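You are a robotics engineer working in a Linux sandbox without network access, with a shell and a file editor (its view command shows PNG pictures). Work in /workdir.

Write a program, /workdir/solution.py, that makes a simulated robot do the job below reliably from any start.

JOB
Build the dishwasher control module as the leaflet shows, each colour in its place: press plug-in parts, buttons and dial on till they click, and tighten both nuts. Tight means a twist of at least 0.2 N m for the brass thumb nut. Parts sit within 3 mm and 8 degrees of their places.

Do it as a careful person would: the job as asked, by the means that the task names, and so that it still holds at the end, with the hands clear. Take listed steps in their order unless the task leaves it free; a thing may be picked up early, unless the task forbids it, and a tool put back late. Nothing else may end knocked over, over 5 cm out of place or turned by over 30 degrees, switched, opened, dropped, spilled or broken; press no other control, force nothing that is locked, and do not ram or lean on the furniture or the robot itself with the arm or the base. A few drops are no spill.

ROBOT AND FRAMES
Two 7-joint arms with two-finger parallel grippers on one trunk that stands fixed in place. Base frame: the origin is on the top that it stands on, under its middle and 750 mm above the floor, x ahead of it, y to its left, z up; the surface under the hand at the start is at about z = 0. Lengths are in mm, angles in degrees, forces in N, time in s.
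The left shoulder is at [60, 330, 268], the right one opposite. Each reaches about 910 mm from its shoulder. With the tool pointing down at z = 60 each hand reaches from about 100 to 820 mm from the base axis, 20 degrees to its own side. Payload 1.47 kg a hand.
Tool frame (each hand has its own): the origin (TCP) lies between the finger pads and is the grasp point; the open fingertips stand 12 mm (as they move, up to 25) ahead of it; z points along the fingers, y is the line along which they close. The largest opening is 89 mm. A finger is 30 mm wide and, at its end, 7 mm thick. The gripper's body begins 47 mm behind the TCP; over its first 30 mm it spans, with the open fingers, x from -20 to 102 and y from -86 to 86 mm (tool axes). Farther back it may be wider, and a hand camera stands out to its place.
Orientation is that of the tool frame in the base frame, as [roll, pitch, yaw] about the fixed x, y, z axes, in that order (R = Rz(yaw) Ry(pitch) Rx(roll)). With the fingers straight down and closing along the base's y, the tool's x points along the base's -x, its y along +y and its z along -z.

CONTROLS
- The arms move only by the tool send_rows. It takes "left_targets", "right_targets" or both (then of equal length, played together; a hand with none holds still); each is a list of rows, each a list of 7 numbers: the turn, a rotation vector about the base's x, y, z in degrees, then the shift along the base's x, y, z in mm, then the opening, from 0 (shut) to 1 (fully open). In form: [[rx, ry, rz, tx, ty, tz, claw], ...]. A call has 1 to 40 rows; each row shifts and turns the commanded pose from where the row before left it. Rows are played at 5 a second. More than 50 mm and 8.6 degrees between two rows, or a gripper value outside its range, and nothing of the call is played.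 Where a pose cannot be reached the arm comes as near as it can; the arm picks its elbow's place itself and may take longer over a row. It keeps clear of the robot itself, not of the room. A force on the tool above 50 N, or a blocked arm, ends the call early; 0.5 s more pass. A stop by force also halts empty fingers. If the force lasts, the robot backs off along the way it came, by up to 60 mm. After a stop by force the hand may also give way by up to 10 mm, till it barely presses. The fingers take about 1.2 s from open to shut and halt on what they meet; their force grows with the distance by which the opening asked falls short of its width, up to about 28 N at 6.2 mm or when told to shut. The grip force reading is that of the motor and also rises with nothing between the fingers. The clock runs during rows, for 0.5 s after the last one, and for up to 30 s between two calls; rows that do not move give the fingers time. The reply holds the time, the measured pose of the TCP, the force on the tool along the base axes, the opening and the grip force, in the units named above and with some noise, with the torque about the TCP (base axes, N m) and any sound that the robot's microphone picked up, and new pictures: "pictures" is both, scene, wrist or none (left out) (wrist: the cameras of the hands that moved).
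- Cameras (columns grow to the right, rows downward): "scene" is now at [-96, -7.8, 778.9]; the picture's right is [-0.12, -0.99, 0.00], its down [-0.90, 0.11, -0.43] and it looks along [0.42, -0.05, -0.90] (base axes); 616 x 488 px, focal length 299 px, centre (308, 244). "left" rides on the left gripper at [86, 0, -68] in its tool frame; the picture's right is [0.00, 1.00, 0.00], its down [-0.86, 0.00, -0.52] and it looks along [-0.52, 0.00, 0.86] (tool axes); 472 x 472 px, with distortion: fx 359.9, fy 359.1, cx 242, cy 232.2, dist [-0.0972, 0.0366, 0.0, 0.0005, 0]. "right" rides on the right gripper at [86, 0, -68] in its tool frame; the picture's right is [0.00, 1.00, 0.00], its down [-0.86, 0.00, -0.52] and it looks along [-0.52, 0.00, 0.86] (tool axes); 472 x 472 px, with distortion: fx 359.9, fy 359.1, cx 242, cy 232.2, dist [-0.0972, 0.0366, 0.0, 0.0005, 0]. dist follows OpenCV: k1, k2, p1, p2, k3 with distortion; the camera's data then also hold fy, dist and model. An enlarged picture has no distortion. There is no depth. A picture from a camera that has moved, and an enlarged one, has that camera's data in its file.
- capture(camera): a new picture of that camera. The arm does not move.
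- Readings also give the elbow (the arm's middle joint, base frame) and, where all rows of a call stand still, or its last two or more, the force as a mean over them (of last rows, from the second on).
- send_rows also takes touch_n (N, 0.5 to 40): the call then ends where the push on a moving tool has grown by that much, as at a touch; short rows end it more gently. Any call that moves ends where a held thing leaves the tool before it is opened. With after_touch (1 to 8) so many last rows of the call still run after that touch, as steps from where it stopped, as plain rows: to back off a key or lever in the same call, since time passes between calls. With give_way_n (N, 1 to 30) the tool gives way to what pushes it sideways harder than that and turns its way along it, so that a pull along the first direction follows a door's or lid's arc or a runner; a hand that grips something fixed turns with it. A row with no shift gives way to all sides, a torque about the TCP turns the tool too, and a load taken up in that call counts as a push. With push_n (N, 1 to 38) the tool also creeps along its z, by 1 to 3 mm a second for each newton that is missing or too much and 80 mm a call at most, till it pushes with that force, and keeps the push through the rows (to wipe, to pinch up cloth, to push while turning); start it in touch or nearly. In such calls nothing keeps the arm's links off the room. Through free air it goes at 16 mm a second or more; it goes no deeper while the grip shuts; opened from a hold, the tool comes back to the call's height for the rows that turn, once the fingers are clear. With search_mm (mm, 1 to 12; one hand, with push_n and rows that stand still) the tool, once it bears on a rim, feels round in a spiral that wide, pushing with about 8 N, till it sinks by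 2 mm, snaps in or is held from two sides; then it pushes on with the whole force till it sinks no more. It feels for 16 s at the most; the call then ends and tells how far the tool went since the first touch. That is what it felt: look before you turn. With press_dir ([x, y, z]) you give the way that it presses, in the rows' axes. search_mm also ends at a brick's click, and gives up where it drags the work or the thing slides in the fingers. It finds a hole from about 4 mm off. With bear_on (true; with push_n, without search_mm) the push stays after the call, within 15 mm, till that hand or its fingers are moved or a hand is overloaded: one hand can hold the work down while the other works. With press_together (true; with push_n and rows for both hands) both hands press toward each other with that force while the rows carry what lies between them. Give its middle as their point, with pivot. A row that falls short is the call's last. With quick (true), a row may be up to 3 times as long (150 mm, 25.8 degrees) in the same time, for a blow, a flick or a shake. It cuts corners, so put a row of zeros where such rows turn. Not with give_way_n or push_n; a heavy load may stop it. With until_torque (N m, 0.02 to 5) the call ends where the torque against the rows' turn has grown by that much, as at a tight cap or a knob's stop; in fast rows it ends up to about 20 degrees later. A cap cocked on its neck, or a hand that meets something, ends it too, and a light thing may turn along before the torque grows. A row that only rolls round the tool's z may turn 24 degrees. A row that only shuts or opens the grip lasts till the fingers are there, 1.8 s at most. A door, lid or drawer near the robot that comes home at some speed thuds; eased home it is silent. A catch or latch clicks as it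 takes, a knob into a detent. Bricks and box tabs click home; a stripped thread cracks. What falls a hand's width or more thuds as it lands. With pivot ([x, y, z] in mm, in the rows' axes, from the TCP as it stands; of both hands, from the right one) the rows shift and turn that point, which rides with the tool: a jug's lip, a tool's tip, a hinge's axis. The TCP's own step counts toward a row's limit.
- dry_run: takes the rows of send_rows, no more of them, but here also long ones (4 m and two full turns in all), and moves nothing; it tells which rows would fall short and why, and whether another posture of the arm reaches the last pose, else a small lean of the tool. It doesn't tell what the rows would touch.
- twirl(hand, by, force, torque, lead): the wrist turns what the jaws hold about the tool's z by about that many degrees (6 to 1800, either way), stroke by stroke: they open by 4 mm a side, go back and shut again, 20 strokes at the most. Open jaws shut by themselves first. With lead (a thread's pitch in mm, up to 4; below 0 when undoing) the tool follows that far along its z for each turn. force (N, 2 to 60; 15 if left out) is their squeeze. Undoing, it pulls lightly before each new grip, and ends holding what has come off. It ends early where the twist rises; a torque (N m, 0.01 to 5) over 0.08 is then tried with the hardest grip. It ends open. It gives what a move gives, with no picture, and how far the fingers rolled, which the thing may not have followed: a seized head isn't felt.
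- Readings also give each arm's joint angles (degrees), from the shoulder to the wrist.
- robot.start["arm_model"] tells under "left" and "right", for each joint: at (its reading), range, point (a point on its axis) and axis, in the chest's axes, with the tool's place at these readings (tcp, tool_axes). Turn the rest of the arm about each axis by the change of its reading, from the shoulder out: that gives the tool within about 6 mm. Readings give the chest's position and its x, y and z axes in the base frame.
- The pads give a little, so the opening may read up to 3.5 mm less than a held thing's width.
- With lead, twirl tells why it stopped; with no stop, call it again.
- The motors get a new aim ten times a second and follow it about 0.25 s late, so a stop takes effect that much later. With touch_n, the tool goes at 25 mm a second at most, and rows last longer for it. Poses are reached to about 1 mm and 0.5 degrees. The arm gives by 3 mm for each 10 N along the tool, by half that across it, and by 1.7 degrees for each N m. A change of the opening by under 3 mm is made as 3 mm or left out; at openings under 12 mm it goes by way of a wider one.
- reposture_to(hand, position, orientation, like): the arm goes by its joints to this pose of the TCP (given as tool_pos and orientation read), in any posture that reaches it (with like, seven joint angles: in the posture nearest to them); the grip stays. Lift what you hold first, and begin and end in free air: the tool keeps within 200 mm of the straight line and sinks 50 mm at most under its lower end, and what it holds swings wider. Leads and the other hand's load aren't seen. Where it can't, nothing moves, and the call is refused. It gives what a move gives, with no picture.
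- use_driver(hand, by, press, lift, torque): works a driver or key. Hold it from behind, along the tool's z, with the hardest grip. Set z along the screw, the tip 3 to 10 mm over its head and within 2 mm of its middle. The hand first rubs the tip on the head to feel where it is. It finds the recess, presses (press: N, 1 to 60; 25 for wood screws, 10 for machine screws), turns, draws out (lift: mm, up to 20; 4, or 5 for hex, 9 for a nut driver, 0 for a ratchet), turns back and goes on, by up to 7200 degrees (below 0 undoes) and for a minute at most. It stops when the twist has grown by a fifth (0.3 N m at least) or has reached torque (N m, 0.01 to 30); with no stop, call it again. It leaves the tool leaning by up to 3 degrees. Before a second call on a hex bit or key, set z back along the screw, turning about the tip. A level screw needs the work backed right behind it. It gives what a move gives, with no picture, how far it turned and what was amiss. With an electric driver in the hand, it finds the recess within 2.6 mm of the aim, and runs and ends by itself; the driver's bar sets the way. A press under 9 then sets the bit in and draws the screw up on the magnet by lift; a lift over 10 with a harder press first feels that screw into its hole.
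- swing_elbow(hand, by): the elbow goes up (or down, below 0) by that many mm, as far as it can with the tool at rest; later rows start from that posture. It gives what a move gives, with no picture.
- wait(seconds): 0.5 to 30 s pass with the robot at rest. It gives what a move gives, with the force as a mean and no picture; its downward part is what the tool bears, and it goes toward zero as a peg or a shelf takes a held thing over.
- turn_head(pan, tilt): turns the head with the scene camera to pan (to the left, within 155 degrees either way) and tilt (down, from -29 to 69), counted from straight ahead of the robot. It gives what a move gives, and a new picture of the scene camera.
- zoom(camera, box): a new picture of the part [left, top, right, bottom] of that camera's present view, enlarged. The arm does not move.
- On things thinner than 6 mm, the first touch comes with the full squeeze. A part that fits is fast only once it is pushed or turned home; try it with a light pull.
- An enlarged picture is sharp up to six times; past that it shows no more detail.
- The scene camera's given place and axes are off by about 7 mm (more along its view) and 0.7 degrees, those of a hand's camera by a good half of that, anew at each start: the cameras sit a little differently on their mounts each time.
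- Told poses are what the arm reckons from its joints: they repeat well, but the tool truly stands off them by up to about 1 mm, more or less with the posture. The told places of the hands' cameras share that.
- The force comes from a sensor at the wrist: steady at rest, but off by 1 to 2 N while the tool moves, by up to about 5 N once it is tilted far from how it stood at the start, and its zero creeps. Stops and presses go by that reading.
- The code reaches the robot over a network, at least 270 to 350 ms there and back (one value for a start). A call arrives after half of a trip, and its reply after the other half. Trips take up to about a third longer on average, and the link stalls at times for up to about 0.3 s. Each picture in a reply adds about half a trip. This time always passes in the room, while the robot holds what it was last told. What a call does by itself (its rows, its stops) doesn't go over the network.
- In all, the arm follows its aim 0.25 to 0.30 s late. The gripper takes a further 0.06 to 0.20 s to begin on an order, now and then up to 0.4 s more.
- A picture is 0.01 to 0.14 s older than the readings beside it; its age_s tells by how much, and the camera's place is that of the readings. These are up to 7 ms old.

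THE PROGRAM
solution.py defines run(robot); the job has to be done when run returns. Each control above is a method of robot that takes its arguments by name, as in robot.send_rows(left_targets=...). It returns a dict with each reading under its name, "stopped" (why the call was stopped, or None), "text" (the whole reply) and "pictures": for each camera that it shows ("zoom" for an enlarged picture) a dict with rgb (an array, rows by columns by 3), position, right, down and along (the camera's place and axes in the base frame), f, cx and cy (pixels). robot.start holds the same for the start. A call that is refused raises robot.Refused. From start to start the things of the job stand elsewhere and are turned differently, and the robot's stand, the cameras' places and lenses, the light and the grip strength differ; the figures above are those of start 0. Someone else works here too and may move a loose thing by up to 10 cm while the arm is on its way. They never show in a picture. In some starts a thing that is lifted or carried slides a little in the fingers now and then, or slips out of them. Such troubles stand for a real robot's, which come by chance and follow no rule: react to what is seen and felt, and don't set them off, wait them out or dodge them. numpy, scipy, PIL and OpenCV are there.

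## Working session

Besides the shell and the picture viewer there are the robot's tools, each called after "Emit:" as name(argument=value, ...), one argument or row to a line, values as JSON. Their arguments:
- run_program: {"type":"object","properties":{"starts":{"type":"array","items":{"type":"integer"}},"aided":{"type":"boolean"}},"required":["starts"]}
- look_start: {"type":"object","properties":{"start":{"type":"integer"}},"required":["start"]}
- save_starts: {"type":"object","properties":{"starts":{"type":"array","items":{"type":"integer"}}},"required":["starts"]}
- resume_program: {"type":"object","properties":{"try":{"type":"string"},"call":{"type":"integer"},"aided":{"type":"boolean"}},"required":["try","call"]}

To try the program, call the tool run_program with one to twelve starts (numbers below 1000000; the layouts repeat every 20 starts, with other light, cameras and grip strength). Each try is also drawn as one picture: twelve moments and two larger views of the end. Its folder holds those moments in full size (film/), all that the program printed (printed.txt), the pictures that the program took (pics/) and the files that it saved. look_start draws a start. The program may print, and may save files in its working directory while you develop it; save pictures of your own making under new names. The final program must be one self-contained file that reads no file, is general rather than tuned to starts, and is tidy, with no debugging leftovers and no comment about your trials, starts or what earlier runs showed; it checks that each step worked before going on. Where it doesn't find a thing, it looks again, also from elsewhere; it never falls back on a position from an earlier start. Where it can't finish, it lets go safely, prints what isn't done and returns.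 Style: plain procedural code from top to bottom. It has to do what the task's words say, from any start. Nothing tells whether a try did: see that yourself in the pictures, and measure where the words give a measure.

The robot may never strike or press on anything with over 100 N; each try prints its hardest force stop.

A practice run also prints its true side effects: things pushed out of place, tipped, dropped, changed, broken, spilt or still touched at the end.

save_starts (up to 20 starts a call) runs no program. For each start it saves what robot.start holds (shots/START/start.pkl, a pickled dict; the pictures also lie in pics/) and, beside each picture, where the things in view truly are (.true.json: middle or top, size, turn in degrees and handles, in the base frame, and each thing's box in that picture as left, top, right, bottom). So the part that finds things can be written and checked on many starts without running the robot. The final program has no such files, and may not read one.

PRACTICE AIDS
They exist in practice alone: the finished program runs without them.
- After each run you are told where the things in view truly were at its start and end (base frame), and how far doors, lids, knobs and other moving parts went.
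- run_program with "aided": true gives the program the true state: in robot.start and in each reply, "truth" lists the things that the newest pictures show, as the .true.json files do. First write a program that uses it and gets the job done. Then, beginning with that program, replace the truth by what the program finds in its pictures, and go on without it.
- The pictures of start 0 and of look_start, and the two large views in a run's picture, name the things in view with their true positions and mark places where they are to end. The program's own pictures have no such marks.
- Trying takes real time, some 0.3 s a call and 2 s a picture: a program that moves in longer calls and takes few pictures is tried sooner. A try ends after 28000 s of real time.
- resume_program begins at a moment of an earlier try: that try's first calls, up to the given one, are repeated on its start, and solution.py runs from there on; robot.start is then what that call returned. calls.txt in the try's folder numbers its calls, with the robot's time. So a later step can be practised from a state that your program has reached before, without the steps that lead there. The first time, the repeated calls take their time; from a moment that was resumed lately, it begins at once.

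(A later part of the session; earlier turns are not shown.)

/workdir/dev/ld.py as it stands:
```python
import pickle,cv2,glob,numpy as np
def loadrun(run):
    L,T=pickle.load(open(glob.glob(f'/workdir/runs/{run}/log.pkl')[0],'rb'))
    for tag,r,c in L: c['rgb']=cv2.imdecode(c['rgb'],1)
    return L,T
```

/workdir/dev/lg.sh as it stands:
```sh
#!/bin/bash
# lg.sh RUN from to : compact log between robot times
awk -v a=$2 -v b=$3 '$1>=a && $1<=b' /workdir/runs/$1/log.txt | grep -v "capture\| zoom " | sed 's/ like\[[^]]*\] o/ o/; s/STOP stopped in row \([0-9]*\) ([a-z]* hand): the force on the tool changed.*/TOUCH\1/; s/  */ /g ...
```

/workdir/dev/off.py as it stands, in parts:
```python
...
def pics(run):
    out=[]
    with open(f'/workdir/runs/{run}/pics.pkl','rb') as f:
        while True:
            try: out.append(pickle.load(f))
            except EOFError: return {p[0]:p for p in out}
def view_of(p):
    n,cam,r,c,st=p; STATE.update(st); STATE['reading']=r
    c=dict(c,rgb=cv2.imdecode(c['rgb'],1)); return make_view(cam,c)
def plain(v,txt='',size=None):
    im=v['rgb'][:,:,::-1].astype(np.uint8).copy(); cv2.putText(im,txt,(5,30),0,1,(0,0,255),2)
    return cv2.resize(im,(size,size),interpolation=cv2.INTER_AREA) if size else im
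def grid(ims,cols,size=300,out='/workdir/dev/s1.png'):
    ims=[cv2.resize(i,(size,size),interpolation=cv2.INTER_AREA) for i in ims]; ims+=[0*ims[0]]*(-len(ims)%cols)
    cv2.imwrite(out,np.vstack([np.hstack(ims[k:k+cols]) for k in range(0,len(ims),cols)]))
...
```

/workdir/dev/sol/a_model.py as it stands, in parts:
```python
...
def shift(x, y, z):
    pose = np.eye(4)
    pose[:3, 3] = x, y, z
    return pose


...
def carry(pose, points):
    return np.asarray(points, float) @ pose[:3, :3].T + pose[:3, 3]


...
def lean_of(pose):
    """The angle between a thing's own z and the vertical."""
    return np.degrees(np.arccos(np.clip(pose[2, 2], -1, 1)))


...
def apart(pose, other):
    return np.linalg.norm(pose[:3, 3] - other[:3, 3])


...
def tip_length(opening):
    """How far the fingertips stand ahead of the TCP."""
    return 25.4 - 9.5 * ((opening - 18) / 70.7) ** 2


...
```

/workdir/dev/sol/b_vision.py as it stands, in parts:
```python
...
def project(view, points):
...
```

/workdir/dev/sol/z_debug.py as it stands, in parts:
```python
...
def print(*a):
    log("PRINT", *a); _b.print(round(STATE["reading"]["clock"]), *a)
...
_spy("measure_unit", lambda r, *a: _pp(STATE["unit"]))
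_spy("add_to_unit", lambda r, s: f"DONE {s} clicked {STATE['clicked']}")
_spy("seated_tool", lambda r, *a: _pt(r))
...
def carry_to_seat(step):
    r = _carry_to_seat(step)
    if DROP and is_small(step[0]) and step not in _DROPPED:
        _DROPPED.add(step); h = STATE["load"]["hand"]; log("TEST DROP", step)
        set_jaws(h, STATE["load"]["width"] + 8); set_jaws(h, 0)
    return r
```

View /workdir/dev/s1.png

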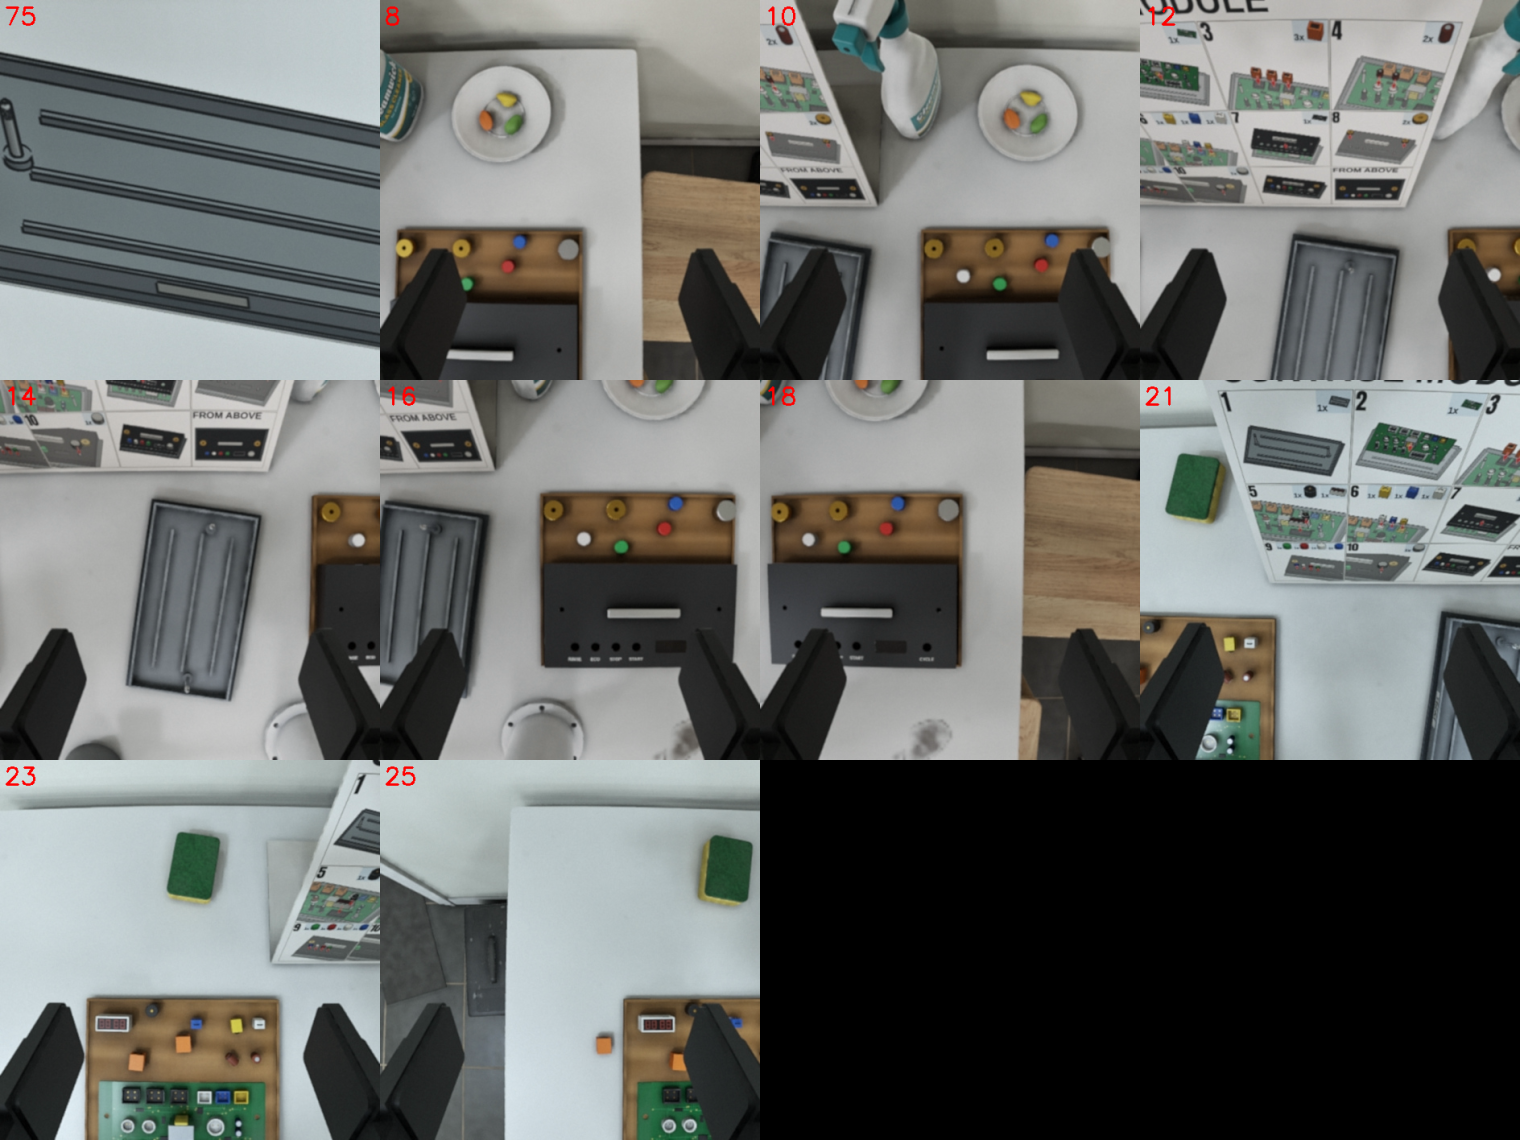

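```bash
cd /workdir; dev/lg.sh 018_start9 355 403 190 | grep -v "None\| repo" | tail -24; echo; dev/lg.sh 018_start9 490 521 190 | grep -v "None\| repo" | tail -14; echo ======; dev/lg.sh 018_start8 415 441 190 | grep -v "None\| repo" | tail -14;  dev/lg.sh 018_start8 530 552 190 | grep -v "None\| repo" | tail -12
```

```text
 376.8 fit_from_two_sides white plug q0.58 [ 165. -188.2 19.6] yaw14.9 lean12.1
 376.8 fit_from_two_sides white plug q0.54 [ 165. -188.3 19.4] yaw104.9 lean11.6
 376.8 fit_from_two_sides white plug q0.54 [ 165. -188.3 19.4] yaw104.9 lean11.6
 376.8 fit_from_two_sides white plug q0.56 [ 165.6 -189. 18.9] yaw104.9 lean12.6
 376.8 fit_from_two_sides white plug q0.56 [ 165.6 -189. 18.9] yaw104.9 lean12.6
 376.8 fit_from_two_sides white plug q0.56 [ 165.6 -189. 18.9] yaw104.9 lean12.6
 376.8 fit_from_two_sides white plug q0.43 [ 162.9 -187.9 24.2] yaw12.3 lean19.1
 376.8 fit_from_two_sides white plug q0.40 [ 249.4 -195.7 66. ] yaw3.5 lean43.3
 376.8 fit_from_two_sides white plug q0.42 [ 236. -199.4 66.2] yaw2.4 lean44.4
 376.8 fit_from_two_sides white plug q0.43 [ 249.3 -195.6 66.7] yaw-141.9 lean117.3
 376.8 fit_from_two_sides white plug q0.40 [ 254.1 -196.3 60.6] yaw-70.9 lean88.9
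 376.8 find_on_unit white plug [(np.float64(0.64), [ 229.1 -108.7 34.7] yaw170.4 lean85.2)]
 376.8 take_stock missing [] doubtful []
 376.8 plan_grip white plug cost 26.4 left move gap5 [ 229.1 -108.7 55.4] az15 t0.0
 388.4 plan_grip white plug cost 25.7 left move gap5 [ 236. -105.8 56.1] az15 t-15.0
 391.2 #192 l send 1 [ 228.9 -109.3 140.8] az15 t-0.1 F[0.1, 0.1, 0.1] o 29.6 
 392.9 #193 l send 4 [ 236.9 -105.5 87.6] az15 t-15.0 F[-0.1, 0.0, 0.2] o 29.6 
 395.3 #194 l send 7 {touch_n: 4} [ 236.1 -105.5 61.9] az15 t-14.9 F[-0.1, 0.0, 0.1] o 29.6 
 396.8 #195 l send 3 {touch_n: 4} [ 236. -105.5 55.6] az15 t-14.9 F[0.0, 0.2, 0.1] o 29.6 
 398.5 #196 l send 1 [ 236. -105.5 55.7] az15 t-14.9 F[0.0, 0.0, 0.3] o 0.0 
 399.9 #197 l send 1 [ 236. -105.5 55.7] az15 t-14.9 F[0.0, 0.1, 0.3] o 28.8 
 401.9 #198 l send 5 [ 235.6 -105.1 140.8] az15 t-15.0 F[0.1, 0.2, -0.3] o 28.8 
 401.9 PRINT Setback: the fingers didnt get hold of the white plug
 401.9 == ROUND (white plug, 32, 42, 22)

 493.7 fit_from_two_sides white plug q0.45 [ 255.7 -219.7 6.7] yaw-146.0 lean130.6
 493.7 find_on_unit white plug [(np.float64(0.63), [ 230.5 -107.5 29. ] yaw15.1 lean94.1)]
 493.7 take_stock missing [] doubtful []
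 493.7 plan_grip white plug cost 31.7 left move gap5 [ 230.5 -107.5 54.4] az-73 t0.0
 506.7 plan_grip white plug cost 31.1 left move gap5 [ 230.8 -109.4 53.9] az-76 t0.0
 509.4 #256 l send 1 [ 230.9 -107.8 139.5] az-73 t0.0 F[0.1, 0.4, 0.1] o 26.8 
 511.1 #257 l send 4 [ 230.8 -108.7 85.3] az-75 t-0.1 F[0.0, 0.5, 0.2] o 26.8 
 513.4 #258 l send 7 {touch_n: 4} [ 230.6 -109.4 60.4] az-76 t-0.0 F[0.2, 0.1, 0.2] o 26.8 
 515.1 #259 l send 4 {touch_n: 4} [ 230.6 -109.6 53.6] az-76 t-0.0 F[0.1, 0.3, 0.3] o 26.8 
 516.8 #260 l send 1 [ 230.6 -109.6 53.6] az-76 t-0.0 F[0.1, 0.2, 0.4] o 0.0 
 518.5 #261 l send 1 [ 230.6 -109.6 53.5] az-76 t-0.0 F[0.2, 0.3, 0.3] o 26.8 
 520.4 #262 l send 5 [ 230.5 -109.1 138.5] az-76 t-0.0 F[0.3, 0.3, -0.1] o 26.8 
 520.4 PRINT Setback: the fingers didnt get hold of the white plug
 520.4 == ROUND (white plug, 32, 42, 22)
======
 426.6 #230 r send 7 [ 415.1 -149.1 117.8] az167 t-14.9 F[0.3, -0.7, 1.1] Tz0.03 o 88.7 
 426.6 plan_grip display cost 73.9 right move gap5 [ 418.5 -147.6 36.1] az161 t-15.0
 429.0 #232 r send 1 [ 415.2 -149.1 118. ] az167 t-14.9 F[0.3, -0.4, 0.7] Tz0.03 o 58.8 
 430.7 #233 r send 4 [ 418.9 -147.6 68.6] az161 t-15.0 F[0.3, -0.1, 0.7] o 58.8 
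 432.9 #234 r send 7 {touch_n: 4} [ 418.6 -148.1 42.5] az161 t-15.0 F[0.3, -0.3, 0.9] o 58.8 
 434.5 #235 r send 4 {touch_n: 4} [ 418.4 -147.9 35.9] az161 t-15.0 F[0.3, -0.4, 1.1] o 58.8 
 436.3 #236 r send 1 [ 418.4 -147.9 35.9] az161 t-15.0 F[0.6, -0.6, 1.0] o 0.0 
 438.1 #237 r send 1 [ 418.4 -147.9 35.9] az161 t-15.0 F[0.3, -0.4, 1.0] Tz0.03 o 59.2 
 439.9 #238 r send 5 [ 418. -147.3 120.8] az161 t-15.0 F[0.3, -0.6, 0.7] o 59.2 
 439.9 PRINT Setback: the fingers didnt get hold of the display
 439.9 == ROUND (board, 0, 0, 18)
 439.9 dry ok
 439.9 dry ok
 439.9 plan_grip board cost 10.7 right fit gap8 [250.9 289.3 43.8] az0 t-0.0
 537.3 #281 l send 4 [356.8 80.6 113.2] az60 t-10.0 F[0.3, -0.8, 0.6] o 27.9 
 537.3 identify [351. 70.] -> blue plug q0.90 [349.8 70.6 6. ] yaw150.1 lean90.4
 537.3 plan_grip blue plug cost 1.3 left tip gap5 [355.7 80.9 28.6] az60 t-10.0
 540.6 #283 l send 1 [356.7 80.6 113.3] az60 t-10.0 F[0.5, -0.6, 0.5] o 24.1 
 542.2 #284 l send 4 [355.9 81.4 60.3] az60 t-10.1 F[0.5, -0.7, 0.0] o 24.1 
 544.4 #285 l send 7 {touch_n: 4} [355.7 80.4 34.9] az60 t-10.2 F[0.4, -0.8, 0.1] o 24.1 
 546.0 #286 l send 4 {touch_n: 4} [355.9 80.9 28. ] az60 t-9.8 F[0.2, -0.6, 0.6] o 24.1 
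 547.4 #287 l send 1 [355.9 81. 28. ] az60 t-9.7 F[0.3, -0.6, 0.5] o 0.0 
 548.8 #288 l send 1 [355.9 81.1 28. ] az60 t-9.7 F[0.2, -0.3, 0.7] o 24.1 
 550.6 #289 l send 5 [355.7 80.6 113. ] az60 t-9.7 F[0.2, -0.6, 0.5] o 24.1 
 550.6 PRINT Setback: the fingers didnt get hold of the blue plug
 550.6 == ROUND (blue plug, 58, 42, 22)
```

```bash
cd /workdir; dev/lg.sh 018_start8 551 800 150 | grep "blue plug\|PRINT" | head; echo; grep "identify.*display" runs/018_start8/log.txt | head -5 | cut -c1-150; grep -n "take_stock\|ROUND" runs/018_start8/log.txt | head -8 | cut -c1-150; echo ==== 1; dev/lg.sh 018_start1 790 1160 150 | grep "find_on_unit\|plan_grip\|PRINT\| o 0.0\|TOUCH"; echo ==== 1 fuse;  dev/lg.sh 018_start1 300 400 150 | grep "find_on_unit\|plan_grip\|PRINT\| o 0.0\|TOUCH"; echo === 3;  dev/lg.sh 018_start3 860 1294 150 | grep "find_on_unit\|plan_grip\|PRINT\| o 0.0\|TOUCH\|take_stock"; echo === 10;  dev/lg.sh 018_start10 1066 1294 150 | grep "find_on_unit\|plan_grip\|PRINT\| o 0.0\|TOUCH\|take_stock"
```

```text
 626.6 identify [392 124] -> blue plug q0.74 [394.2 128.5 6. ] yaw149.7 lean90.1
 726.6 plan_grip blue plug cost 30.0 left move gap5 [392. 124.7 33.2] az60 t25.0
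 737.1 identify [394. 128.] -> blue plug q0.80 [393.8 128.8 6. ] yaw149.2 lean90.2
 737.1 plan_grip blue plug cost 29.3 left move gap5 [391.6 125. 33.2] az59 t25.0
 762.1 == ROUND (blue plug, 58, 42, 22)
 762.1 plan_grip blue plug cost 0.8 left tip gap5 [330.2 45.8 28.6] az30 t-10.0
 764.4 identify [320. 40.] -> blue plug q0.91 [319.9 40.5 6. ] yaw120.3 lean90.1
 764.4 plan_grip blue plug cost 0.0 left tip gap5 [330.1 46.5 28.6] az30 t-10.0
 788.9 == ROUND (blue plug, 58, 42, 22)
 788.9 plan_grip blue plug cost 2.2 left fit gap5 [349.8 69.6 33.3] az-60 t0.0

  134.8     identify [376 488] -> display q0.62 [374.7 482.7  10.9] yaw76.8 lean0.7 (1.5s)
  260.5     identify [650 -16] -> display q0.54 [644.6  -7.3  18. ] yaw-100.1 lean114.0 (1.1s)
  358.3     identify [ 412 -150] -> display q0.46 [ 417.7 -149.9   11.4] yaw77.4 lean166.3 (0.9s)
  618.5     identify [376 490] -> display q0.78 [374.7 481.9  11.2] yaw76.6 lean0.4 (1.3s)
  626.6     identify [700 124] -> display q0.53 [696.3 113.   16.4] yaw78.3 lean63.1 (1.1s)
3:    2.6 == ROUND ('board', 0, 0, 18)
394:  401.6     take_stock missing ['white cap'] doubtful [('white cap', array([ 285.4, -300.6,    6.5])), ('nut', array([ 418. , -594.8,   20.9])), (
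408:  439.9 == ROUND ('board', 0, 0, 18)
446:  479.9 == ROUND ('blue plug', 58, 42, 22)
472:  524.8 == ROUND ('blue plug', 58, 42, 22)
489:  550.6 == ROUND ('blue plug', 58, 42, 22)
643:  726.6     take_stock missing [] doubtful [('yellow plug', array([639.1,  16.5,   9. ])), ('dial', array([572.5, 176.8,  16.7]))] (67.8s)
663:  762.1 == ROUND ('blue plug', 58, 42, 22)
==== 1
 811.8 find_on_unit white plug [(np.float64(0.66), [300.9 -87.7 27. ] yaw72.1 lean86.3)]
 811.8 plan_grip white plug cost 31.4 left move gap5 [300.9 -87.7 54.4] az-18 t0.0
 820.5 plan_grip white plug cost 31.0 left move gap5 [304.8 -88.5 53.7] az-19 t0.0
 830.5 #408 l send 1 [305.1 -89. 54. ] az-19 t-0.2 F[0.3, -0.4, 0.4] o 0.0 
 834.1 PRINT Setback: the fingers didnt get hold of the white plug
 918.7 find_on_unit white plug [(np.float64(0.69), [300.5 -87.5 26.5] yaw72.5 lean87.8)]
 918.7 plan_grip white plug cost 31.8 left move gap5 [300.5 -87.5 54.2] az72 t0.0
 929.0 plan_grip white plug cost 31.0 left move gap5 [302.4 -85.2 54.5] az74 t0.0
 939.0 #469 l send 1 [302. -85.4 55.1] az74 t0.1 F[0.5, -0.5, 0.3] o 0.0 
 942.7 PRINT Setback: the fingers didnt get hold of the white plug
 1025.5 find_on_unit white plug [(np.float64(0.7), [300.7 -87.5 25.9] yaw72.6 lean84.5)]
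 1025.5 plan_grip white plug cost 36.8 left move gap5 [298. -95.7 56. ] az252 t-15.0
 1036.5 plan_grip white plug cost 31.5 left move gap5 [300.6 -87.9 53.5] az252 t0.0
 1046.5 #530 l send 1 [301.1 -88.2 53.4] az253 t-0.2 F[0.4, -0.5, 0.3] o 0.0 
 1049.8 PRINT Setback: the fingers didnt get hold of the white plug
 1133.7 find_on_unit white plug [(np.float64(0.71), [300.7 -87.6 26. ] yaw72.6 lean84.3)]
 1133.7 plan_grip white plug cost 37.5 left move gap5 [292.5 -84.9 56.1] az162 t-15.0
 1145.8 plan_grip white plug cost 36.2 left move gap5 [292.3 -81.4 55.9] az163 t-15.0
 1155.8 #589 l send 1 [293.2 -81.6 56.5] az163 t-14.8 F[0.3, -0.5, 0.3] o 0.0 
 1159.2 PRINT Setback: the fingers didnt get hold of the white plug
==== 1 fuse
 321.9 find_on_unit fuse [(np.float64(0.69), [202.4 -55.9 29.1] yaw53.1 lean88.7)]
 321.9 plan_grip fuse cost 29.5 left move gap5 [202.4 -55.9 55.2] az-36 t0.0
 328.6 plan_grip fuse cost 29.1 left move gap5 [202.2 -56.2 55.5] az-35 t0.0
 338.7 #164 l send 1 [201.9 -57.1 58.2] az-36 t0.5 F[-1.0, 0.8, 5.9] o 0.0 
 342.4 PRINT Setback: the fingers didnt get hold of the fuse
=== 3
 881.4 find_on_unit buzzer [(np.float64(0.5), [ 261.7 -136.2 62. ] yaw92.5 lean68.7)]
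 928.0 take_stock missing [] doubtful [(buzzer, array([ 261.7, -136.2, 62. ])), (white plug, array([589.6, 178.8, 9. ])), (white cap, array([722.5, 18
 928.0 plan_grip buzzer cost 24.4 left move gap5 [ 261.7 -136.2 77.5] az-3 t0.0
 960.8 plan_grip buzzer cost 23.6 left move gap5 [ 264.8 -137.5 77.8] az-4 t0.0
 971.8 #483 l send 1 [ 264.7 -137.3 78.1] az-4 t0.0 F[-0.2, -0.4, 0.2] o 0.0 
 975.4 PRINT Setback: the fingers didnt get hold of the buzzer
 975.4 plan_grip buzzer cost 100.0
 975.4 plan_grip display cost 100.0
 975.4 PRINT Setback: the buzzer cant be reached
 1061.2 find_on_unit buzzer [(np.float64(0.5), [ 261.7 -136. 62. ] yaw91.2 lean68.6)]
 1273.4 take_stock missing [buzzer] doubtful [(buzzer, array([ 261.7, -136. , 62. ])), (white cap, array([ 661.6, -137.1, 12.3])), (dial, array([746.4
 1273.4 plan_grip buzzer cost 24.4 right move gap5 [ 261.7 -136. 77.4] az87 t0.0
 1279.8 plan_grip buzzer cost 23.5 right move gap5 [ 261.8 -133.9 77.3] az93 t0.0
 1289.7 #658 r send 1 [ 261.9 -133.6 77.2] az93 t0.2 F[-0.9, 0.4, -0.6] o 0.0 
 1293.3 PRINT Setback: the fingers didnt get hold of the buzzer
=== 10
 1067.6 #521 l repo 0 [199.7 298.1 240.3] az6 t0.4 j[ 12. -76. 1. 163. 0. 93. 19.] o 0.0 
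 1070.4 #522 l repo 0 [230.2 660.4 339.7] az60 t0.1 j[-65. -21. 2. 119. 0. 81. -3.] o 0.0 
 1093.9 #536 l repo 0 [464.5 -1. 329.9] az0 t36.0 j[ 45. -9. 3. 121. -35. 49. 67.] o 0.0 
 1134.3 find_on_unit yellow plug [(np.float64(0.76), [185. -50.4 27.7] yaw-51.2 lean90.1)]
 1134.3 take_stock missing [] doubtful []
 1134.3 plan_grip yellow plug cost 33.0 left move gap2.5 [186.4 -49.5 51.5] az32 t25.0
 1142.6 plan_grip yellow plug cost 32.3 left move gap2.5 [186.4 -49.9 51.6] az32 t25.0
 1149.4 #563 l send 7 {touch_n: 4} [186.9 -51. 67.6] az32 t25.0 F[-0.8, -0.9, -0.3] Tz-0.09 o 22.4 TOUCH6
 1152.4 PRINT Setback: the fingers didnt get hold of the yellow plug
```

```bash
cd /workdir; for s in 1 2 3 5 6 8 9 10 12 15 16 19; do echo "== $s"; grep "TEST DROP\|find_on_unit\|take_stock\|DONE\|PRINT" runs/018_start$s/log.txt | sed 's/np.float64//g; s/  */ /g; s/(\([0-9.]*\)s)/\1s/; s/Setback: the//; s/add_to_unit//; s/TEST DROP/DROP/; s/find_on_unit/FOU/; s/take_stock missing/TS/; s/doubtful \[\]//; s/ clicked.*//; s/0\.\([0-9][0-9]\)[0-9]*/.\1/g' | grep -v "slipped\|found no way\|stopped on\|get where" | cut -c1-95 | tr '\n' ';' | tr -d "'" | cut -c1-1100; echo; done
```

```text
== 1
 190.2 TS [] doubtful [(display, array([656.9, 115. , 12.7])), (white cap, array([589.1, -4; 232.6  DONE (board, 0, 0, 18); 253.8 DROP (fuse, -46, 0, 22); 321.9 FOU fuse [((.69), [202.4 -55.9 29.1] yaw53.1 lean88.7)] 2.0s; 321.9 TS []  19.8s; 342.4 PRINT  fingers didnt get hold of the fuse; 414.5 FOU fuse [((0.7), [201.7 -56.3 28.6] yaw62.1 lean97.8)] 1.8s; 414.5 TS []  18.9s; 482.8  DONE (fuse, -46, 0, 22); 505.4 DROP (relay, -72, 42, 22); 579.7 FOU relay [((.84), [149.4 -46.9 31.6] yaw29.8 lean97.9)] 3.1s; 579.7 TS []  20.6s; 705.4  DONE (relay, -72, 42, 22); 725.4 DROP (white plug, 32, 42, 22); 811.8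 FOU white plug [((.66), [300.9 -87.7 27. ] yaw72.1 lean86.3)] 14.6s; 811.8 TS []  31.1s; 834.1 PRINT  fingers didnt get hold of the white plug; 918.7 FOU white plug [((.69), [300.5 -87.5 26.5] yaw72.5 lean87.8)] 13.3s; 918.7 TS []  29.9s; 942.7 PRINT  fingers didnt get hold of the white plug; 1025.5 FOU white plug [((0.7), [300.7 -87.5 25.9] yaw72.6 lean84.5)] 13.3s; 1025.5 TS []  30.5s; 1049.8 PRINT  fingers didnt get hold of the white plug; 1133.7 FOU white plug [((.71), [300.7 -87.

== 2
 190.0 TS [] doubtful [(blue plug, array([602., -48., 9.]))] 64.5s; 235.4  DONE (board, 0, 0, 18); 266.4 DROP (white plug, 32, 42, 22); 356.6 FOU white plug [((.81), [ 220.1 -202.8 33.3] yaw5.7 lean0.1)] 16.8s; 370.6 TS []  36.9s; 439.9  DONE (white plug, 32, 42, 22); 465.3 DROP (buzzer, 48, 0, 22); 551.4 FOU buzzer [((.65), [ 153. -176.2 28.3] yaw20.8 lean87.1)] 10.9s; 563.5 TS []  30.4s; 698.9 FOU buzzer [((.66), [ 207.3 -117.6 30. ] yaw104.2 lean88.8)] 9.7s; 698.9 TS []  25.7s; 884.2  DONE (buzzer, 48, 0, 22); 912.9 DROP (relay, -38, 42, 22); 988.2 FOU relay [((.76), [ 279.5 -149.1 34.1] yaw89.5 lean43.8)] 3.0s; 988.2 TS []  20.9s; 1104.5  DONE (relay, -38, 42, 22);

== 3
 194.6 TS [] doubtful [(blue plug, array([629. , -38.1, 9.1])), (display, array([622.2, 70.; 237.6  DONE (board, 0, 0, 18); 239.5 PRINT  yellow plug cant be reached; 336.0 TS [] doubtful [(white cap, array([555. , 53.6, 9. ]))] 37.7s; 392.1 DROP (yellow plug, 84, 42, 22); 467.7 FOU yellow plug [((.86), [ 237.3 -115.5 27.1] yaw-90.0 lean90.0)] 5.5s; 480.3 TS []  24.8s; 586.3  DONE (yellow plug, 84, 42, 22); 641.4 DROP (fuse, -76, 0, 22); 712.5 FOU fuse [((.72), [222. -9. 33.3] yaw18.6 lean2.5)] 1.7s; 712.5 TS []  17.1s; 776.3  DONE (fuse, -76, 0, 22); 798.8 DROP (buzzer, 48, 0, 22); 881.4 FOU buzzer [((0.5), [ 261.7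 -136.2 62. ] yaw92.5 lean68.7)] 7.7s; 928.0 TS [] doubtful [(buzzer, array([ 261.7, -136.2, 62. ])), (white plug, array([589.6, ; 975.4 PRINT  fingers didnt get hold of the buzzer; 975.4 PRINT  buzzer cant be reached; 1061.2 FOU buzzer [((0.5), [ 261.7 -136. 62. ] yaw91.2 lean68.6)] 9.8s; 1273.4 TS [buzzer] doubtful [(buzzer, array([ 261.7, -136. , 62. ])), (white cap, array(; 1293.3 PRINT  fingers didnt get hold of the buzzer;

== 5
 177.9 TS []  65.0s; 227.4  DONE (board, 0, 0, 18); 283.1  DONE (fascia, 0, 0, 24); 307.9 DROP (red cap, -34, -42, 50.5); 370.1 FOU red cap [((.88), [ 315.1 -120.3 55.9] yaw15.3 lean0.3)] 1.5s; 376.8 TS []  15.7s; 439.1  DONE (red cap, -34, -42, 50.5); 475.5 DROP (blue cap, -90, -42, 50.5); 541.9 FOU blue cap [((0.9), [ 372.1 -129.6 58.2] yaw12.0 lean0.2)] 1.5s; 541.9 TS []  13.8s; 602.4  DONE (blue cap, -90, -42, 50.5); 661.4 PRINT Not done: the dial isnt fitted; the green cap isnt fitted; the white cap isnt f;

== 6
 189.9 TS [] doubtful [(display, array([672.8, 87.7, 11.4])), (white plug, array([661.4, 55; 231.6  DONE (board, 0, 0, 18); 280.8  DONE (fascia, 0, 0, 24); 305.3 DROP (white cap, -62, -42, 50.5); 382.9 FOU white cap [((.94), [179.9 -77.5 56.9] yaw-6.0 lean0.3)] 10.7s; 454.2 TS [] doubtful [(buzzer, array([365.1, 411.2, 16.5])), (dial, array([705.8, 68.9, 16; 514.6  DONE (white cap, -62, -42, 50.5); 534.7 DROP (green cap, -6, -42, 50.5); 598.9 FOU green cap [((.87), [232. -93.9 58.4] yaw-8.7 lean0.1)] 1.4s; 605.0 TS []  15.0s; 668.2  DONE (green cap, -6, -42, 50.5); 698.9 DROP (red cap, -34, -42, 50.5); 764.2 FOU red cap [((0.9), [205.1 -84.2 58.6] yaw-8.9 lean0.2)] 1.3s; 764.2 TS []  12.4s; 826.3  DONE (red cap, -34, -42, 50.5); 859.0 DROP (dial, 92, -42, 50.5); 941.8 FOU dial [((.71), [ 324.8 -125.3 62.7] yaw0.1 lean7.0)] 12.2s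; 941.8 TS []  24.3s; 1013.3  DONE (dial, 92, -42, 50.5); 1051.2 DROP (nut, 108, 10, 50); 1128.3 FOU nut [((0.7), [330.1 -49.5 54. ] yaw-3.2 lean5.5)] 2.0s; 1128.3 TS []  14.8s;

== 8
 401.6 TS [white cap] doubtful [(white cap, array([ 285.4, -300.6, 6.5])), (nut, array([ ; 439.9 PRINT  fingers didnt get hold of the display; 478.1  DONE (board, 0, 0, 18); 550.6 PRINT  fingers didnt get hold of the blue plug; 726.6 TS [] doubtful [(yellow plug, array([639.1, 16.5, 9. ])), (dial, array([572.5, 176.8; 809.1 DROP (blue plug, 58, 42, 22); 879.8 FOU blue plug [((.67), [340. -80.1 32.7] yaw165.3 lean0.5)] 2.1s; 891.2 TS []  21.2s; 965.4  DONE (blue plug, 58, 42, 22); 989.5 DROP (display, 42, -42, 22); 1090.2 FOU display [((.82), [ 318. -140. 34.7] yaw165.8 lean122.8)] 32.1s; 1090.2 TS []  48.3s;

== 9
 167.5 TS []  61.1s; 207.4  DONE (board, 0, 0, 18); 286.7 DROP (white plug, 32, 42, 22); 376.8 FOU white plug [((.64), [ 229.1 -108.7 34.7] yaw170.4 lean85.2)] 19.1s; 376.8 TS []  36.1s; 401.9 PRINT  fingers didnt get hold of the white plug; 493.7 FOU white plug [((.63), [ 230.5 -107.5 29. ] yaw15.1 lean94.1)] 17.9s; 493.7 TS []  36.1s; 520.4 PRINT  fingers didnt get hold of the white plug; 606.1 FOU white plug [((.63), [ 229.1 -108. 29.2] yaw16.5 lean93.0)] 15.7s; 606.1 TS []  32.2s; 636.0 PRINT  fingers didnt get hold of the white plug; 719.9 FOU white plug [((.63), [ 230.6 -107.8 28.3] yaw14.0 lean92.8)] 15.2s; 719.9 TS []  31.5s; 746.5 PRINT  fingers didnt get hold of the white plug; 834.3 FOU white plug [((.68), [ 230.6 -107.9 28. ] yaw14.3 lean91.2)] 15.9s; 834.3 TS []  33.6s; 868.5 PRINT  fingers didnt get hold of the white plug; 950.1 FOU white plug [((.63), [ 230.7 -108.1 30.5] yaw17.3 lean88.9)] 16.6s; 950.1 TS []  32.3s; 986.0 PRINT  fingers didnt get hold of the white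 plug; 1069.8 FOU white plug [((.65), [ 230.6 -108. 28.1] yaw14.3 lean93.4)] 16.0s; 1069.8 TS []  34.0s; 1

== 10
 174.2 TS []  57.5s; 222.8  DONE (board, 0, 0, 18); 244.9 DROP (display, 42, -42, 22); 349.4 FOU display [((.85), [260. -37.6 34.3] yaw133.5 lean0.5)] 31.0s; 359.8 TS []  49.4s; 427.2  DONE (display, 42, -42, 22); 448.0 DROP (relay, -72, 42, 22); 521.7 FOU relay [((.73), [ 264.2 -128. 30.3] yaw116.4 lean89.6)] 3.4s; 521.7 TS []  17.7s; 643.5  DONE (relay, -72, 42, 22); 700.1 DROP (white plug, 32, 42, 22); 789.9 FOU white plug [((.67), [ 203.8 -102.9 32.5] yaw49.7 lean100.4)] 14.7s; 789.9 TS []  30.7s; 868.2  DONE (white plug, 32, 42, 22); 892.0 DROP (buzzer, 48, 0, 22); 975.1 FOU buzzer [((.68), [224.7 -62. 32.1] yaw1.7 lean5.8)] 10.3s; 975.1 TS []  26.0s; 1043.1  DONE (buzzer, 48, 0, 22); 1062.0 DROP (yellow plug, 84, 42, 22); 1134.3 FOU yellow plug [((.76), [185. -50.4 27.7] yaw-51.2 lean90.1)] 3.2s; 1134.3 TS []  19.9s; 1152.4 PRINT  fingers didnt get hold of the yellow plug;

== 12
 184.4 TS [] doubtful [(white cap, array([694.3, 72.7, 12.5])), (dial, array([701.8, 108.8,; 234.7  DONE (board, 0, 0, 18); 546.9 TS [] doubtful [(white plug, array([654.7, 161.3, 6. ])), (white cap, array([636.5, ; 602.1  DONE (fascia, 0, 0, 24); 689.6 FOU white cap [((.43), [ 299.4 -207.7 41.5] yaw153.9 lean82.2)] 9.1s; 716.1 TS [] doubtful [(white cap, array([ 299.4, -207.7, 41.5])), (dial, array([770.5, -88; 749.5 PRINT  fingers didnt get hold of the white cap; 782.8 DROP (white cap, -62, -42, 50.5); 858.5 FOU white cap [((0.9), [293.5 -73.4 58.6] yaw0.7 lean0.3)] 9.9s; 858.5 TS []  21.3s; 925.1  DONE (white cap, -62, -42, 50.5); 959.2 DROP (nut, -108, 10, 50); 1025.0 FOU nut [((.67), [ 313.8 -141.1 64.5] yaw-5.6 lean1.6)] 2.0s; 1025.0 TS []  13.9s; 1083.1  DONE (nut, -108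, 10, 50);

== 15
 231.1 TS [] doubtful [(white plug, array([524.2, 121.3, 10.6])), (dial, array([671. , -20.; 297.2  DONE (board, 0, 0, 18); 320.7 DROP (display, 42, -42, 22); 428.5 FOU display [((.74), [ 151.3 -129.2 35.2] yaw3.9 lean118.7)] 33.6s; 438.1 TS []  60.7s; 637.3  DONE (display, 42, -42, 22); 653.8 PRINT  fingers didnt get hold of the white plug; 721.7 TS []  18.0s; 738.2 PRINT  fingers didnt get hold of the white plug; 787.1 TS []  17.2s; 973.3 DROP (white plug, 32, 42, 22); 1064.7 FOU white plug [((.83), [ 190.7 -167.6 29.8] yaw17.0 lean48.9)] 17.9s; 1064.7 TS []  33.3s; 1114.1 PRINT Not done: the white plug isnt fitted; the relay isnt fitted; the fuse isnt fit;

== 16
 246.9 TS [] doubtful [(relay, array([200.5, 157.6, 18.3]))] 91.5s; 290.6  DONE (board, 0, 0, 18); 335.6  DONE (fascia, 0, 0, 24); 367.1 DROP (nut, 108, 10, 50); 432.1 FOU nut [] 0.6s; 653.0 TS [] doubtful [(display, array([723.1, 220.2, 11.4])), (white plug, array([ 706.3, ; 691.1  DONE (nut, 108, 10, 50); 918.8 PRINT  nut isnt where it was; 983.4 FOU nut [] 1.8s; 1010.0 TS []  21.4s; 1033.3 DROP (nut, -108, 10, 50); 1095.6 FOU nut [((.75), [127.1 -55.2 64. ] yaw-5.4 lean2.4)] 3.3s; 1095.6 TS []  13.9s;

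== 19
 184.0 TS [] doubtful [(buzzer, array([615. , 80.8, 8.6]))] 67.2s; 225.5  DONE (board, 0, 0, 18); 278.8  DONE (fascia, 0, 0, 24); 333.0 DROP (nut, 108, 10, 50); 395.3 FOU nut [((.77), [154.7 -13.1 61.5] yaw-0.7 lean2.6)] 1.9s; 551.3 TS [] doubtful [(display, array([707.2, 33.3, 10.9])), (display, array([695.5, 58.6,; 634.5 FOU nut [((.76), [148. -8.5 61.8] yaw-2.9 lean2.7)] 1.7s; 660.4 TS []  20.9s; 774.8 PRINT Not done: the nut isnt fitted; the red cap isnt fitted; the white cap isnt fitt;
```

```bash
cd /workdir; dev/lg.sh 018_start15 636 870 200 | grep -v "None\|surety\|find_large\|az-\?0 t[23]\|fit_from" | cut -c1-200 | awk '!/send/ || /o 0.0|TOUCH/' | head -70
```

```text
 637.3 add_to_unit DONE (display, 42, -42, 22) clicked True
 639.2 == ROUND (white plug, 32, 42, 22)
 639.2 dry ok
 639.2 dry ok
 639.2 plan_grip white plug cost 27.0 left move gap2.5 [319.4 163.5 35. ] az-84 t0.0
 643.0 #295 l repo 0 [319.6 162.4 120.8] az-84 t0.1 j[ 33. -22. 0. 158. 0. 44. -51.] o 26.1 
 643.0 identify [319. 164.] -> white plug q0.84 [318.6 162.1 14.5] yaw7.3 lean89.4
 643.0 plan_grip white plug cost 26.0 left move gap2.5 [318.6 162.1 35.1] az-83 t0.0
 650.8 #299 l send 7 {touch_n: 4} [319.2 161.7 42.4] az-83 t0.3 F[0.3, -0.1, 1.4] o 18.7 TOUCH7
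 653.8 PRINT Setback: the fingers didnt get hold of the white plug
 653.8 == ROUND (white plug, 32, 42, 22)
 658.5 #303 l repo 0 [274.5 411.5 300.2] az-11 t0.5 j[-19. -51. -1. 145. -1. 86. -31.] o 18.7 
 661.3 #304 l repo 0 [230.2 659.7 340.3] az60 t0.0 j[-65. -21. 2. 119. 0. 82. -3.] o 18.7 
 680.1 #317 r repo 0 [ 230. -659.6 340.4] az-60 t0.0 j[-67. -21. 3. 119. 1. 82. -4.] o 88.9 
 683.5 #318 l repo 0 [348.1 329.4 334.5] az35 t17.0 j[ 9. -43. 4. 138. -16. 80. 48.] o 18.7 
 721.7 identify [318 162] -> white plug q0.76 [318.7 163. 14.1] yaw7.5 lean90.4
 721.7 take_stock missing [] doubtful []
 721.7 dry ok
 721.7 dry ok
 721.7 plan_grip white plug cost 27.1 left move gap2.5 [318.7 163. 34.9] az97 t0.0
 727.1 #334 l repo 0 [318.5 162.3 119.7] az97 t0.0 j[ 34. -22. -1. 158. -0. 44. 131.] o 88.9 
 727.1 identify [319. 163.] -> white plug q0.85 [319. 163.5 14.4] yaw6.6 lean90.7
 727.1 plan_grip white plug cost 26.0 left move gap2.5 [319. 163.5 35.2] az97 t0.0
 735.1 #338 l send 7 {touch_n: 4} [319.4 163.1 42.7] az97 t-0.2 F[0.2, -0.2, 0.9] o 19.1 TOUCH7
 738.2 PRINT Setback: the fingers didnt get hold of the white plug
 738.2 == ROUND (white plug, 32, 42, 22)
 743.4 #342 l repo 0 [274.5 411.6 300.3] az78 t0.1 j[-20. -51. -0. 145. -0. 86. 58.] o 19.1 
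 745.8 #343 l repo 0 [230.1 659.9 340.4] az60 t0.0 j[-65. -21. 2. 119. 1. 82. -3.] o 19.1 
 764.8 #356 r repo 0 [ 230.3 -659.9 340.3] az-60 t-0.3 j[-65. -21. 2. 119. 1. 82. -3.] o 88.9 
 767.4 #357 l repo 0 [327.7 359.6 334.9] az35 t17.0 j[ 2. -49. 5. 142. -15. 80. 40.] o 19.1 
 787.1 identify [318 160] -> white plug q0.81 [318.8 163.4 14.2] yaw-173.6 lean89.8
 787.1 take_stock missing [] doubtful []
 787.1 dry ok
 787.1 dry ok
 787.1 plan_grip white plug cost 29.4 left move gap5 [327.4 164.4 38.1] az6 t-15.0
 806.9 #372 l repo 0 [327.4 164.3 122.7] az6 t-15.1 j[ 27. -11. -1. 146. 10. 58. 27.] o 88.9 
 806.9 identify [319. 163.] -> white plug q0.87 [319.8 162.6 14.3] yaw6.4 lean89.8
 806.9 plan_grip white plug cost 11.0 right tip gap2.5 [320.5 156.5 35.3] az-84 t3.0
 814.5 #375 l repo 0 [229.6 659.5 339.9] az60 t-0.1 j[-64. -21. 1. 119. 0. 82. -3.] o 88.9 
 814.5 plan_grip white plug cost 11.0 right tip gap2.5 [320.5 156.5 35.3] az-84 t3.0
 818.1 #376 r repo 0 [ 275.4 -251.6 330.2] az-72 t0.3 j[ 26. -48. -4. 138. -3. 91. 96.] o 88.9 
 821.3 #377 r repo 0 [320.9 155.5 320.2] az-84 t3.1 j[ 61. 17. 1. 79. -2. 86. 146.] o 88.9 
 824.3 identify [320. 163.] -> white plug q0.81 [319.5 163.1 14.4] yaw6.2 lean89.2
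 824.3 plan_grip white plug cost 2.9 right tip gap2.5 [320.8 151.3 36.7] az-84 t-10.0
 836.9 plan_setting_down cost 4.9 [280.6 56.2 33.2] az-60 t66.0
 836.9 #385 reposture_to EXC Refused it found no way there; nothing moved {position: array([281., 56., 118.]), like: array([ 75., 43., 8., 88., -40., 108., 153.])}
 839.4 #386 r repo 0 [300.8 104.2 120.1] az-68 t26.6 j[ 66. 30. 2. 94. -16. 80. 140.] o 14.0 
 839.4 #386 reposture_to EXC Refused it found no way there; nothing moved {position: array([281., 56., 118.]), like: array([ 75., 43., 8., 88., -40., 108., 153.])}
 841.3 #387 reposture_to EXC Refused it found no way there; nothing moved {position: array([281., 56., 150.]), like: array([ 75., 40., 8., 88., -41., 110., 151.])}
 843.0 #388 r repo 0 [290.4 79.7 150.4] az-65 t46.9 j[ 71. 35. 4. 86. -28. 100. 144.] o 14.0 
 843.0 #388 reposture_to EXC Refused it found no way there; nothing moved {position: array([281., 56., 150.]), like: array([ 75., 40., 8., 88., -41., 110., 151.])}
 845.0 #389 reposture_to EXC Refused it found no way there; nothing moved {position: array([281., 56., 200.]), like: array([ 74., 36., 9., 86., -41., 115., 148.])}
 845.0 PRINT Setback: the right hand found no way
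 845.0 == ROUND (white plug, 32, 42, 22)
 845.0 plan_setting_down cost 4.1 [250.6 56.2 33.2] az-60 t66.0
 845.0 #389 reposture_to EXC Refused it found no way there; nothing moved {position: array([251., 56., 118.]), like: array([ 98., 44., -19., 90., -26., 101., 145.])}
 845.0 #389 reposture_to EXC Refused it found no way there; nothing moved {position: array([271., 68., 159.]), like: array([ 85., 37., -9., 87., -27., 104., 142.])}
 845.0 #389 reposture_to EXC Refused it found no way there; nothing moved {position: array([251., 56., 150.]), like: array([ 99., 41., -21., 90., -27., 104., 144.])}
 845.0 #389 reposture_to EXC Refused it found no way there; nothing moved {position: array([271., 68., 175.]), like: array([ 86., 36., -9., 86., -27., 105., 141.])}
 845.0 #389 reposture_to EXC Refused it found no way there; nothing moved {position: array([251., 56., 200.]), like: array([101., 37., -23., 89., -28., 109., 140.])}
 845.0 PRINT Setback: the right hand found no way
 845.0 == ROUND (white plug, 32, 42, 22)
 845.0 plan_setting_down cost 4.4 [220.6 56.2 33.2] az-60 t66.0
 845.0 #389 reposture_to EXC Refused it found no way there; nothing moved {position: array([221., 56., 118.]), like: array([102., 43., -20., 91., -23., 103., 147.])}
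 845.0 #389 reposture_to EXC Refused it found no way there; nothing moved {position: array([256., 68., 159.]), like: array([ 87., 37., -9., 87., -26., 104., 143.])}
 845.0 #389 reposture_to EXC Refused it found no way there; nothing moved {position: array([221., 56., 150.]), like: array([103., 40., -21., 91., -24., 106., 145.])}
 845.0 #389 reposture_to EXC Refused it found no way there; nothing moved {position: array([256., 68., 175.]), like: array([ 87., 35., -9., 87., -26., 106., 142.])}
 845.0 #389 reposture_to EXC Refused it found no way there; nothing moved {position: array([221., 56., 200.]), like: array([105., 36., -23., 89., -26., 110., 142.])}
 845.0 PRINT Setback: the right hand found no way
 845.0 == ROUND (white plug, 32, 42, 22)
```

```bash
cd /workdir; python3 - <<'E'
exec(open('/workdir/dev/off.py').read())
P=pics('018_start15'); v=view_of(P[296]); im=plain(v,'15 plug')
for t in STATE['things']:
    if apart(t['pose'],shift(319,163,14))<60: print(t['name'],t['pose'][:3,3],lean_of(t['pose']),t.get('quality'))
print([t['pose'][:3,3] for t in STATE['trays']])
ims=[im]
for run,t0 in (('018_start1',728),('018_start3',802),('018_start10',1065)):
    P=pics(run); ks=[n for n in P if P[n][2]['clock']>t0 and 'dist' not in P[n][3]]
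    ims+=[plain(view_of(P[n]),f'{run[4:]} {n}') for n in ks[:2]]
ims.append(plain(view_of(P[560])) if 560 in P else plain(view_of(P[max(k for k in P if k<563)])))
grid(ims,4,400)
E
```

```text
white plug [319.36 163.52  14.19] 89.79955116157583 0.7888861953995674
yellow plug [346.53 176.09  17.14] 0.9367091719103098 0.8201381756124997
fuse [298.74 188.5   17.07] 1.036424915644228 0.6472391538356157
fuse [334.77 201.74  13.96] 90.54203073786566 0.650665652139004
[array([256.13, 239.48,  -0.  ]), array([ 255.77, -507.91,    0.  ])]
```

View /workdir/dev/s1.png

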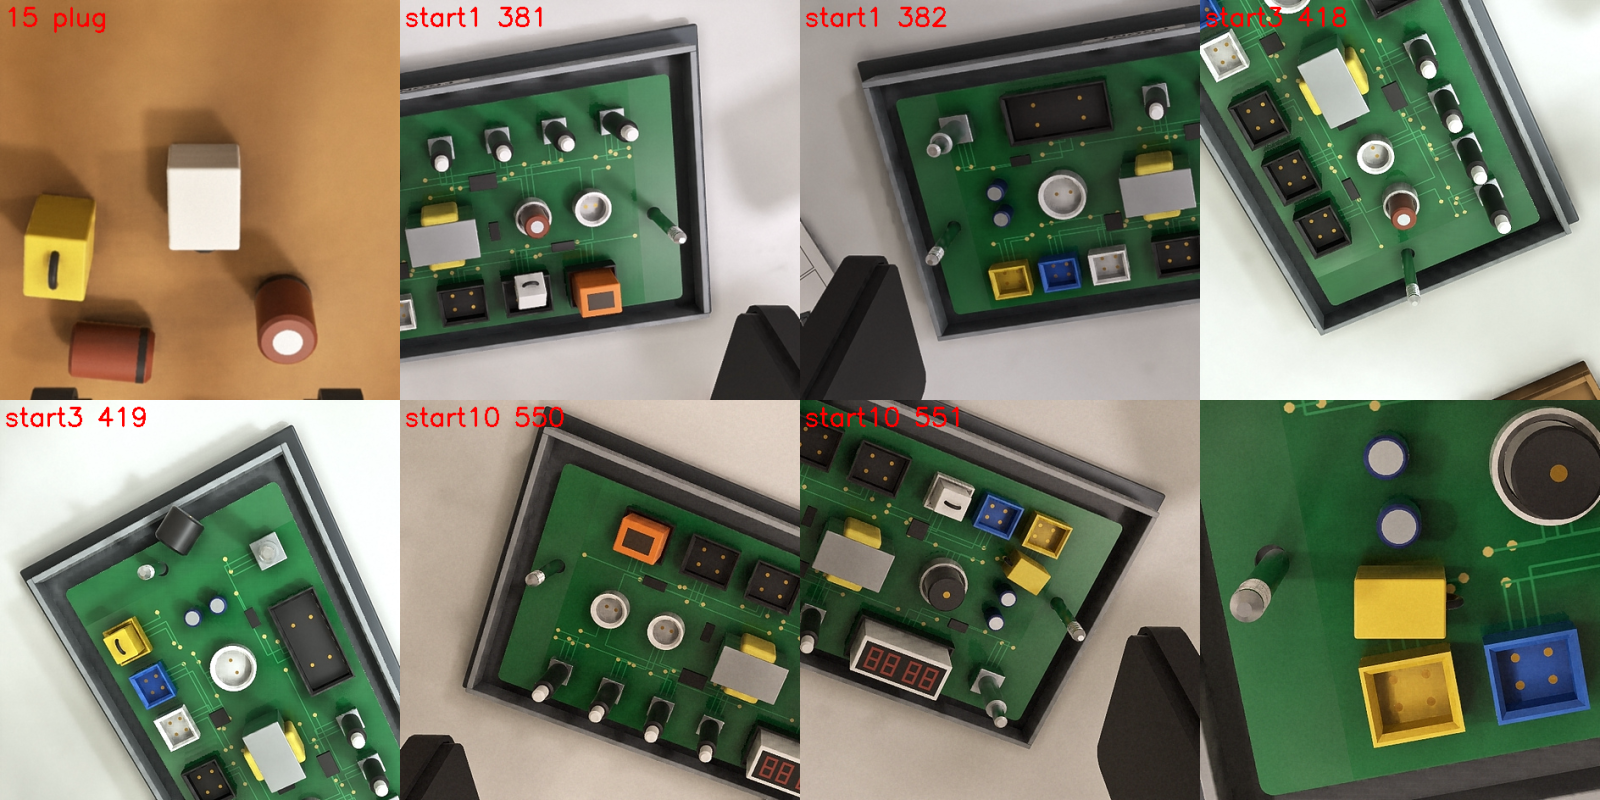

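```bash
cd /workdir; python3 - <<'E'
exec(open('/workdir/dev/off.py').read())
P=pics('018_start15'); ims=[]
ks=[n for n in P if 'dist' in P[n][3] and P[n][2][P[n][1]+'_opening']<40]
print([(n,P[n][2][P[n][1]+'_opening']) for n in ks][:8])
for n in ks[:1]+ks[-1:]:
    v=view_of(P[n]); k=3
    im=cv2.resize((255*(v['rgb'][:,:,::-1]/255)**.5).astype(np.uint8),None,fx=k,fy=k,interpolation=cv2.INTER_CUBIC)
    w=v['opening']; tip=tip_length(w)
    for back in (0,5,10,15,20,25,30):
        for x in (15,-15):
            for y,c in ((w/2,(0,255,0)),(w/2+7+back/6,(255,0,255))):
                for s in (1,-1):
                    u=(project(v,carry(v['tool'],(x,s*y,tip-back)))+.5)*k-.5; cv2.circle(im,(int(u[0]),int(u[1])),3 if x>0 else 2,c,-1)
    ims.append(im[760:1416,330:1110])
cv2.imwrite('/workdir/dev/s1.png',np.hstack(ims))
E
```

```text
[(128, 33.9), (132, 33.9)]
```

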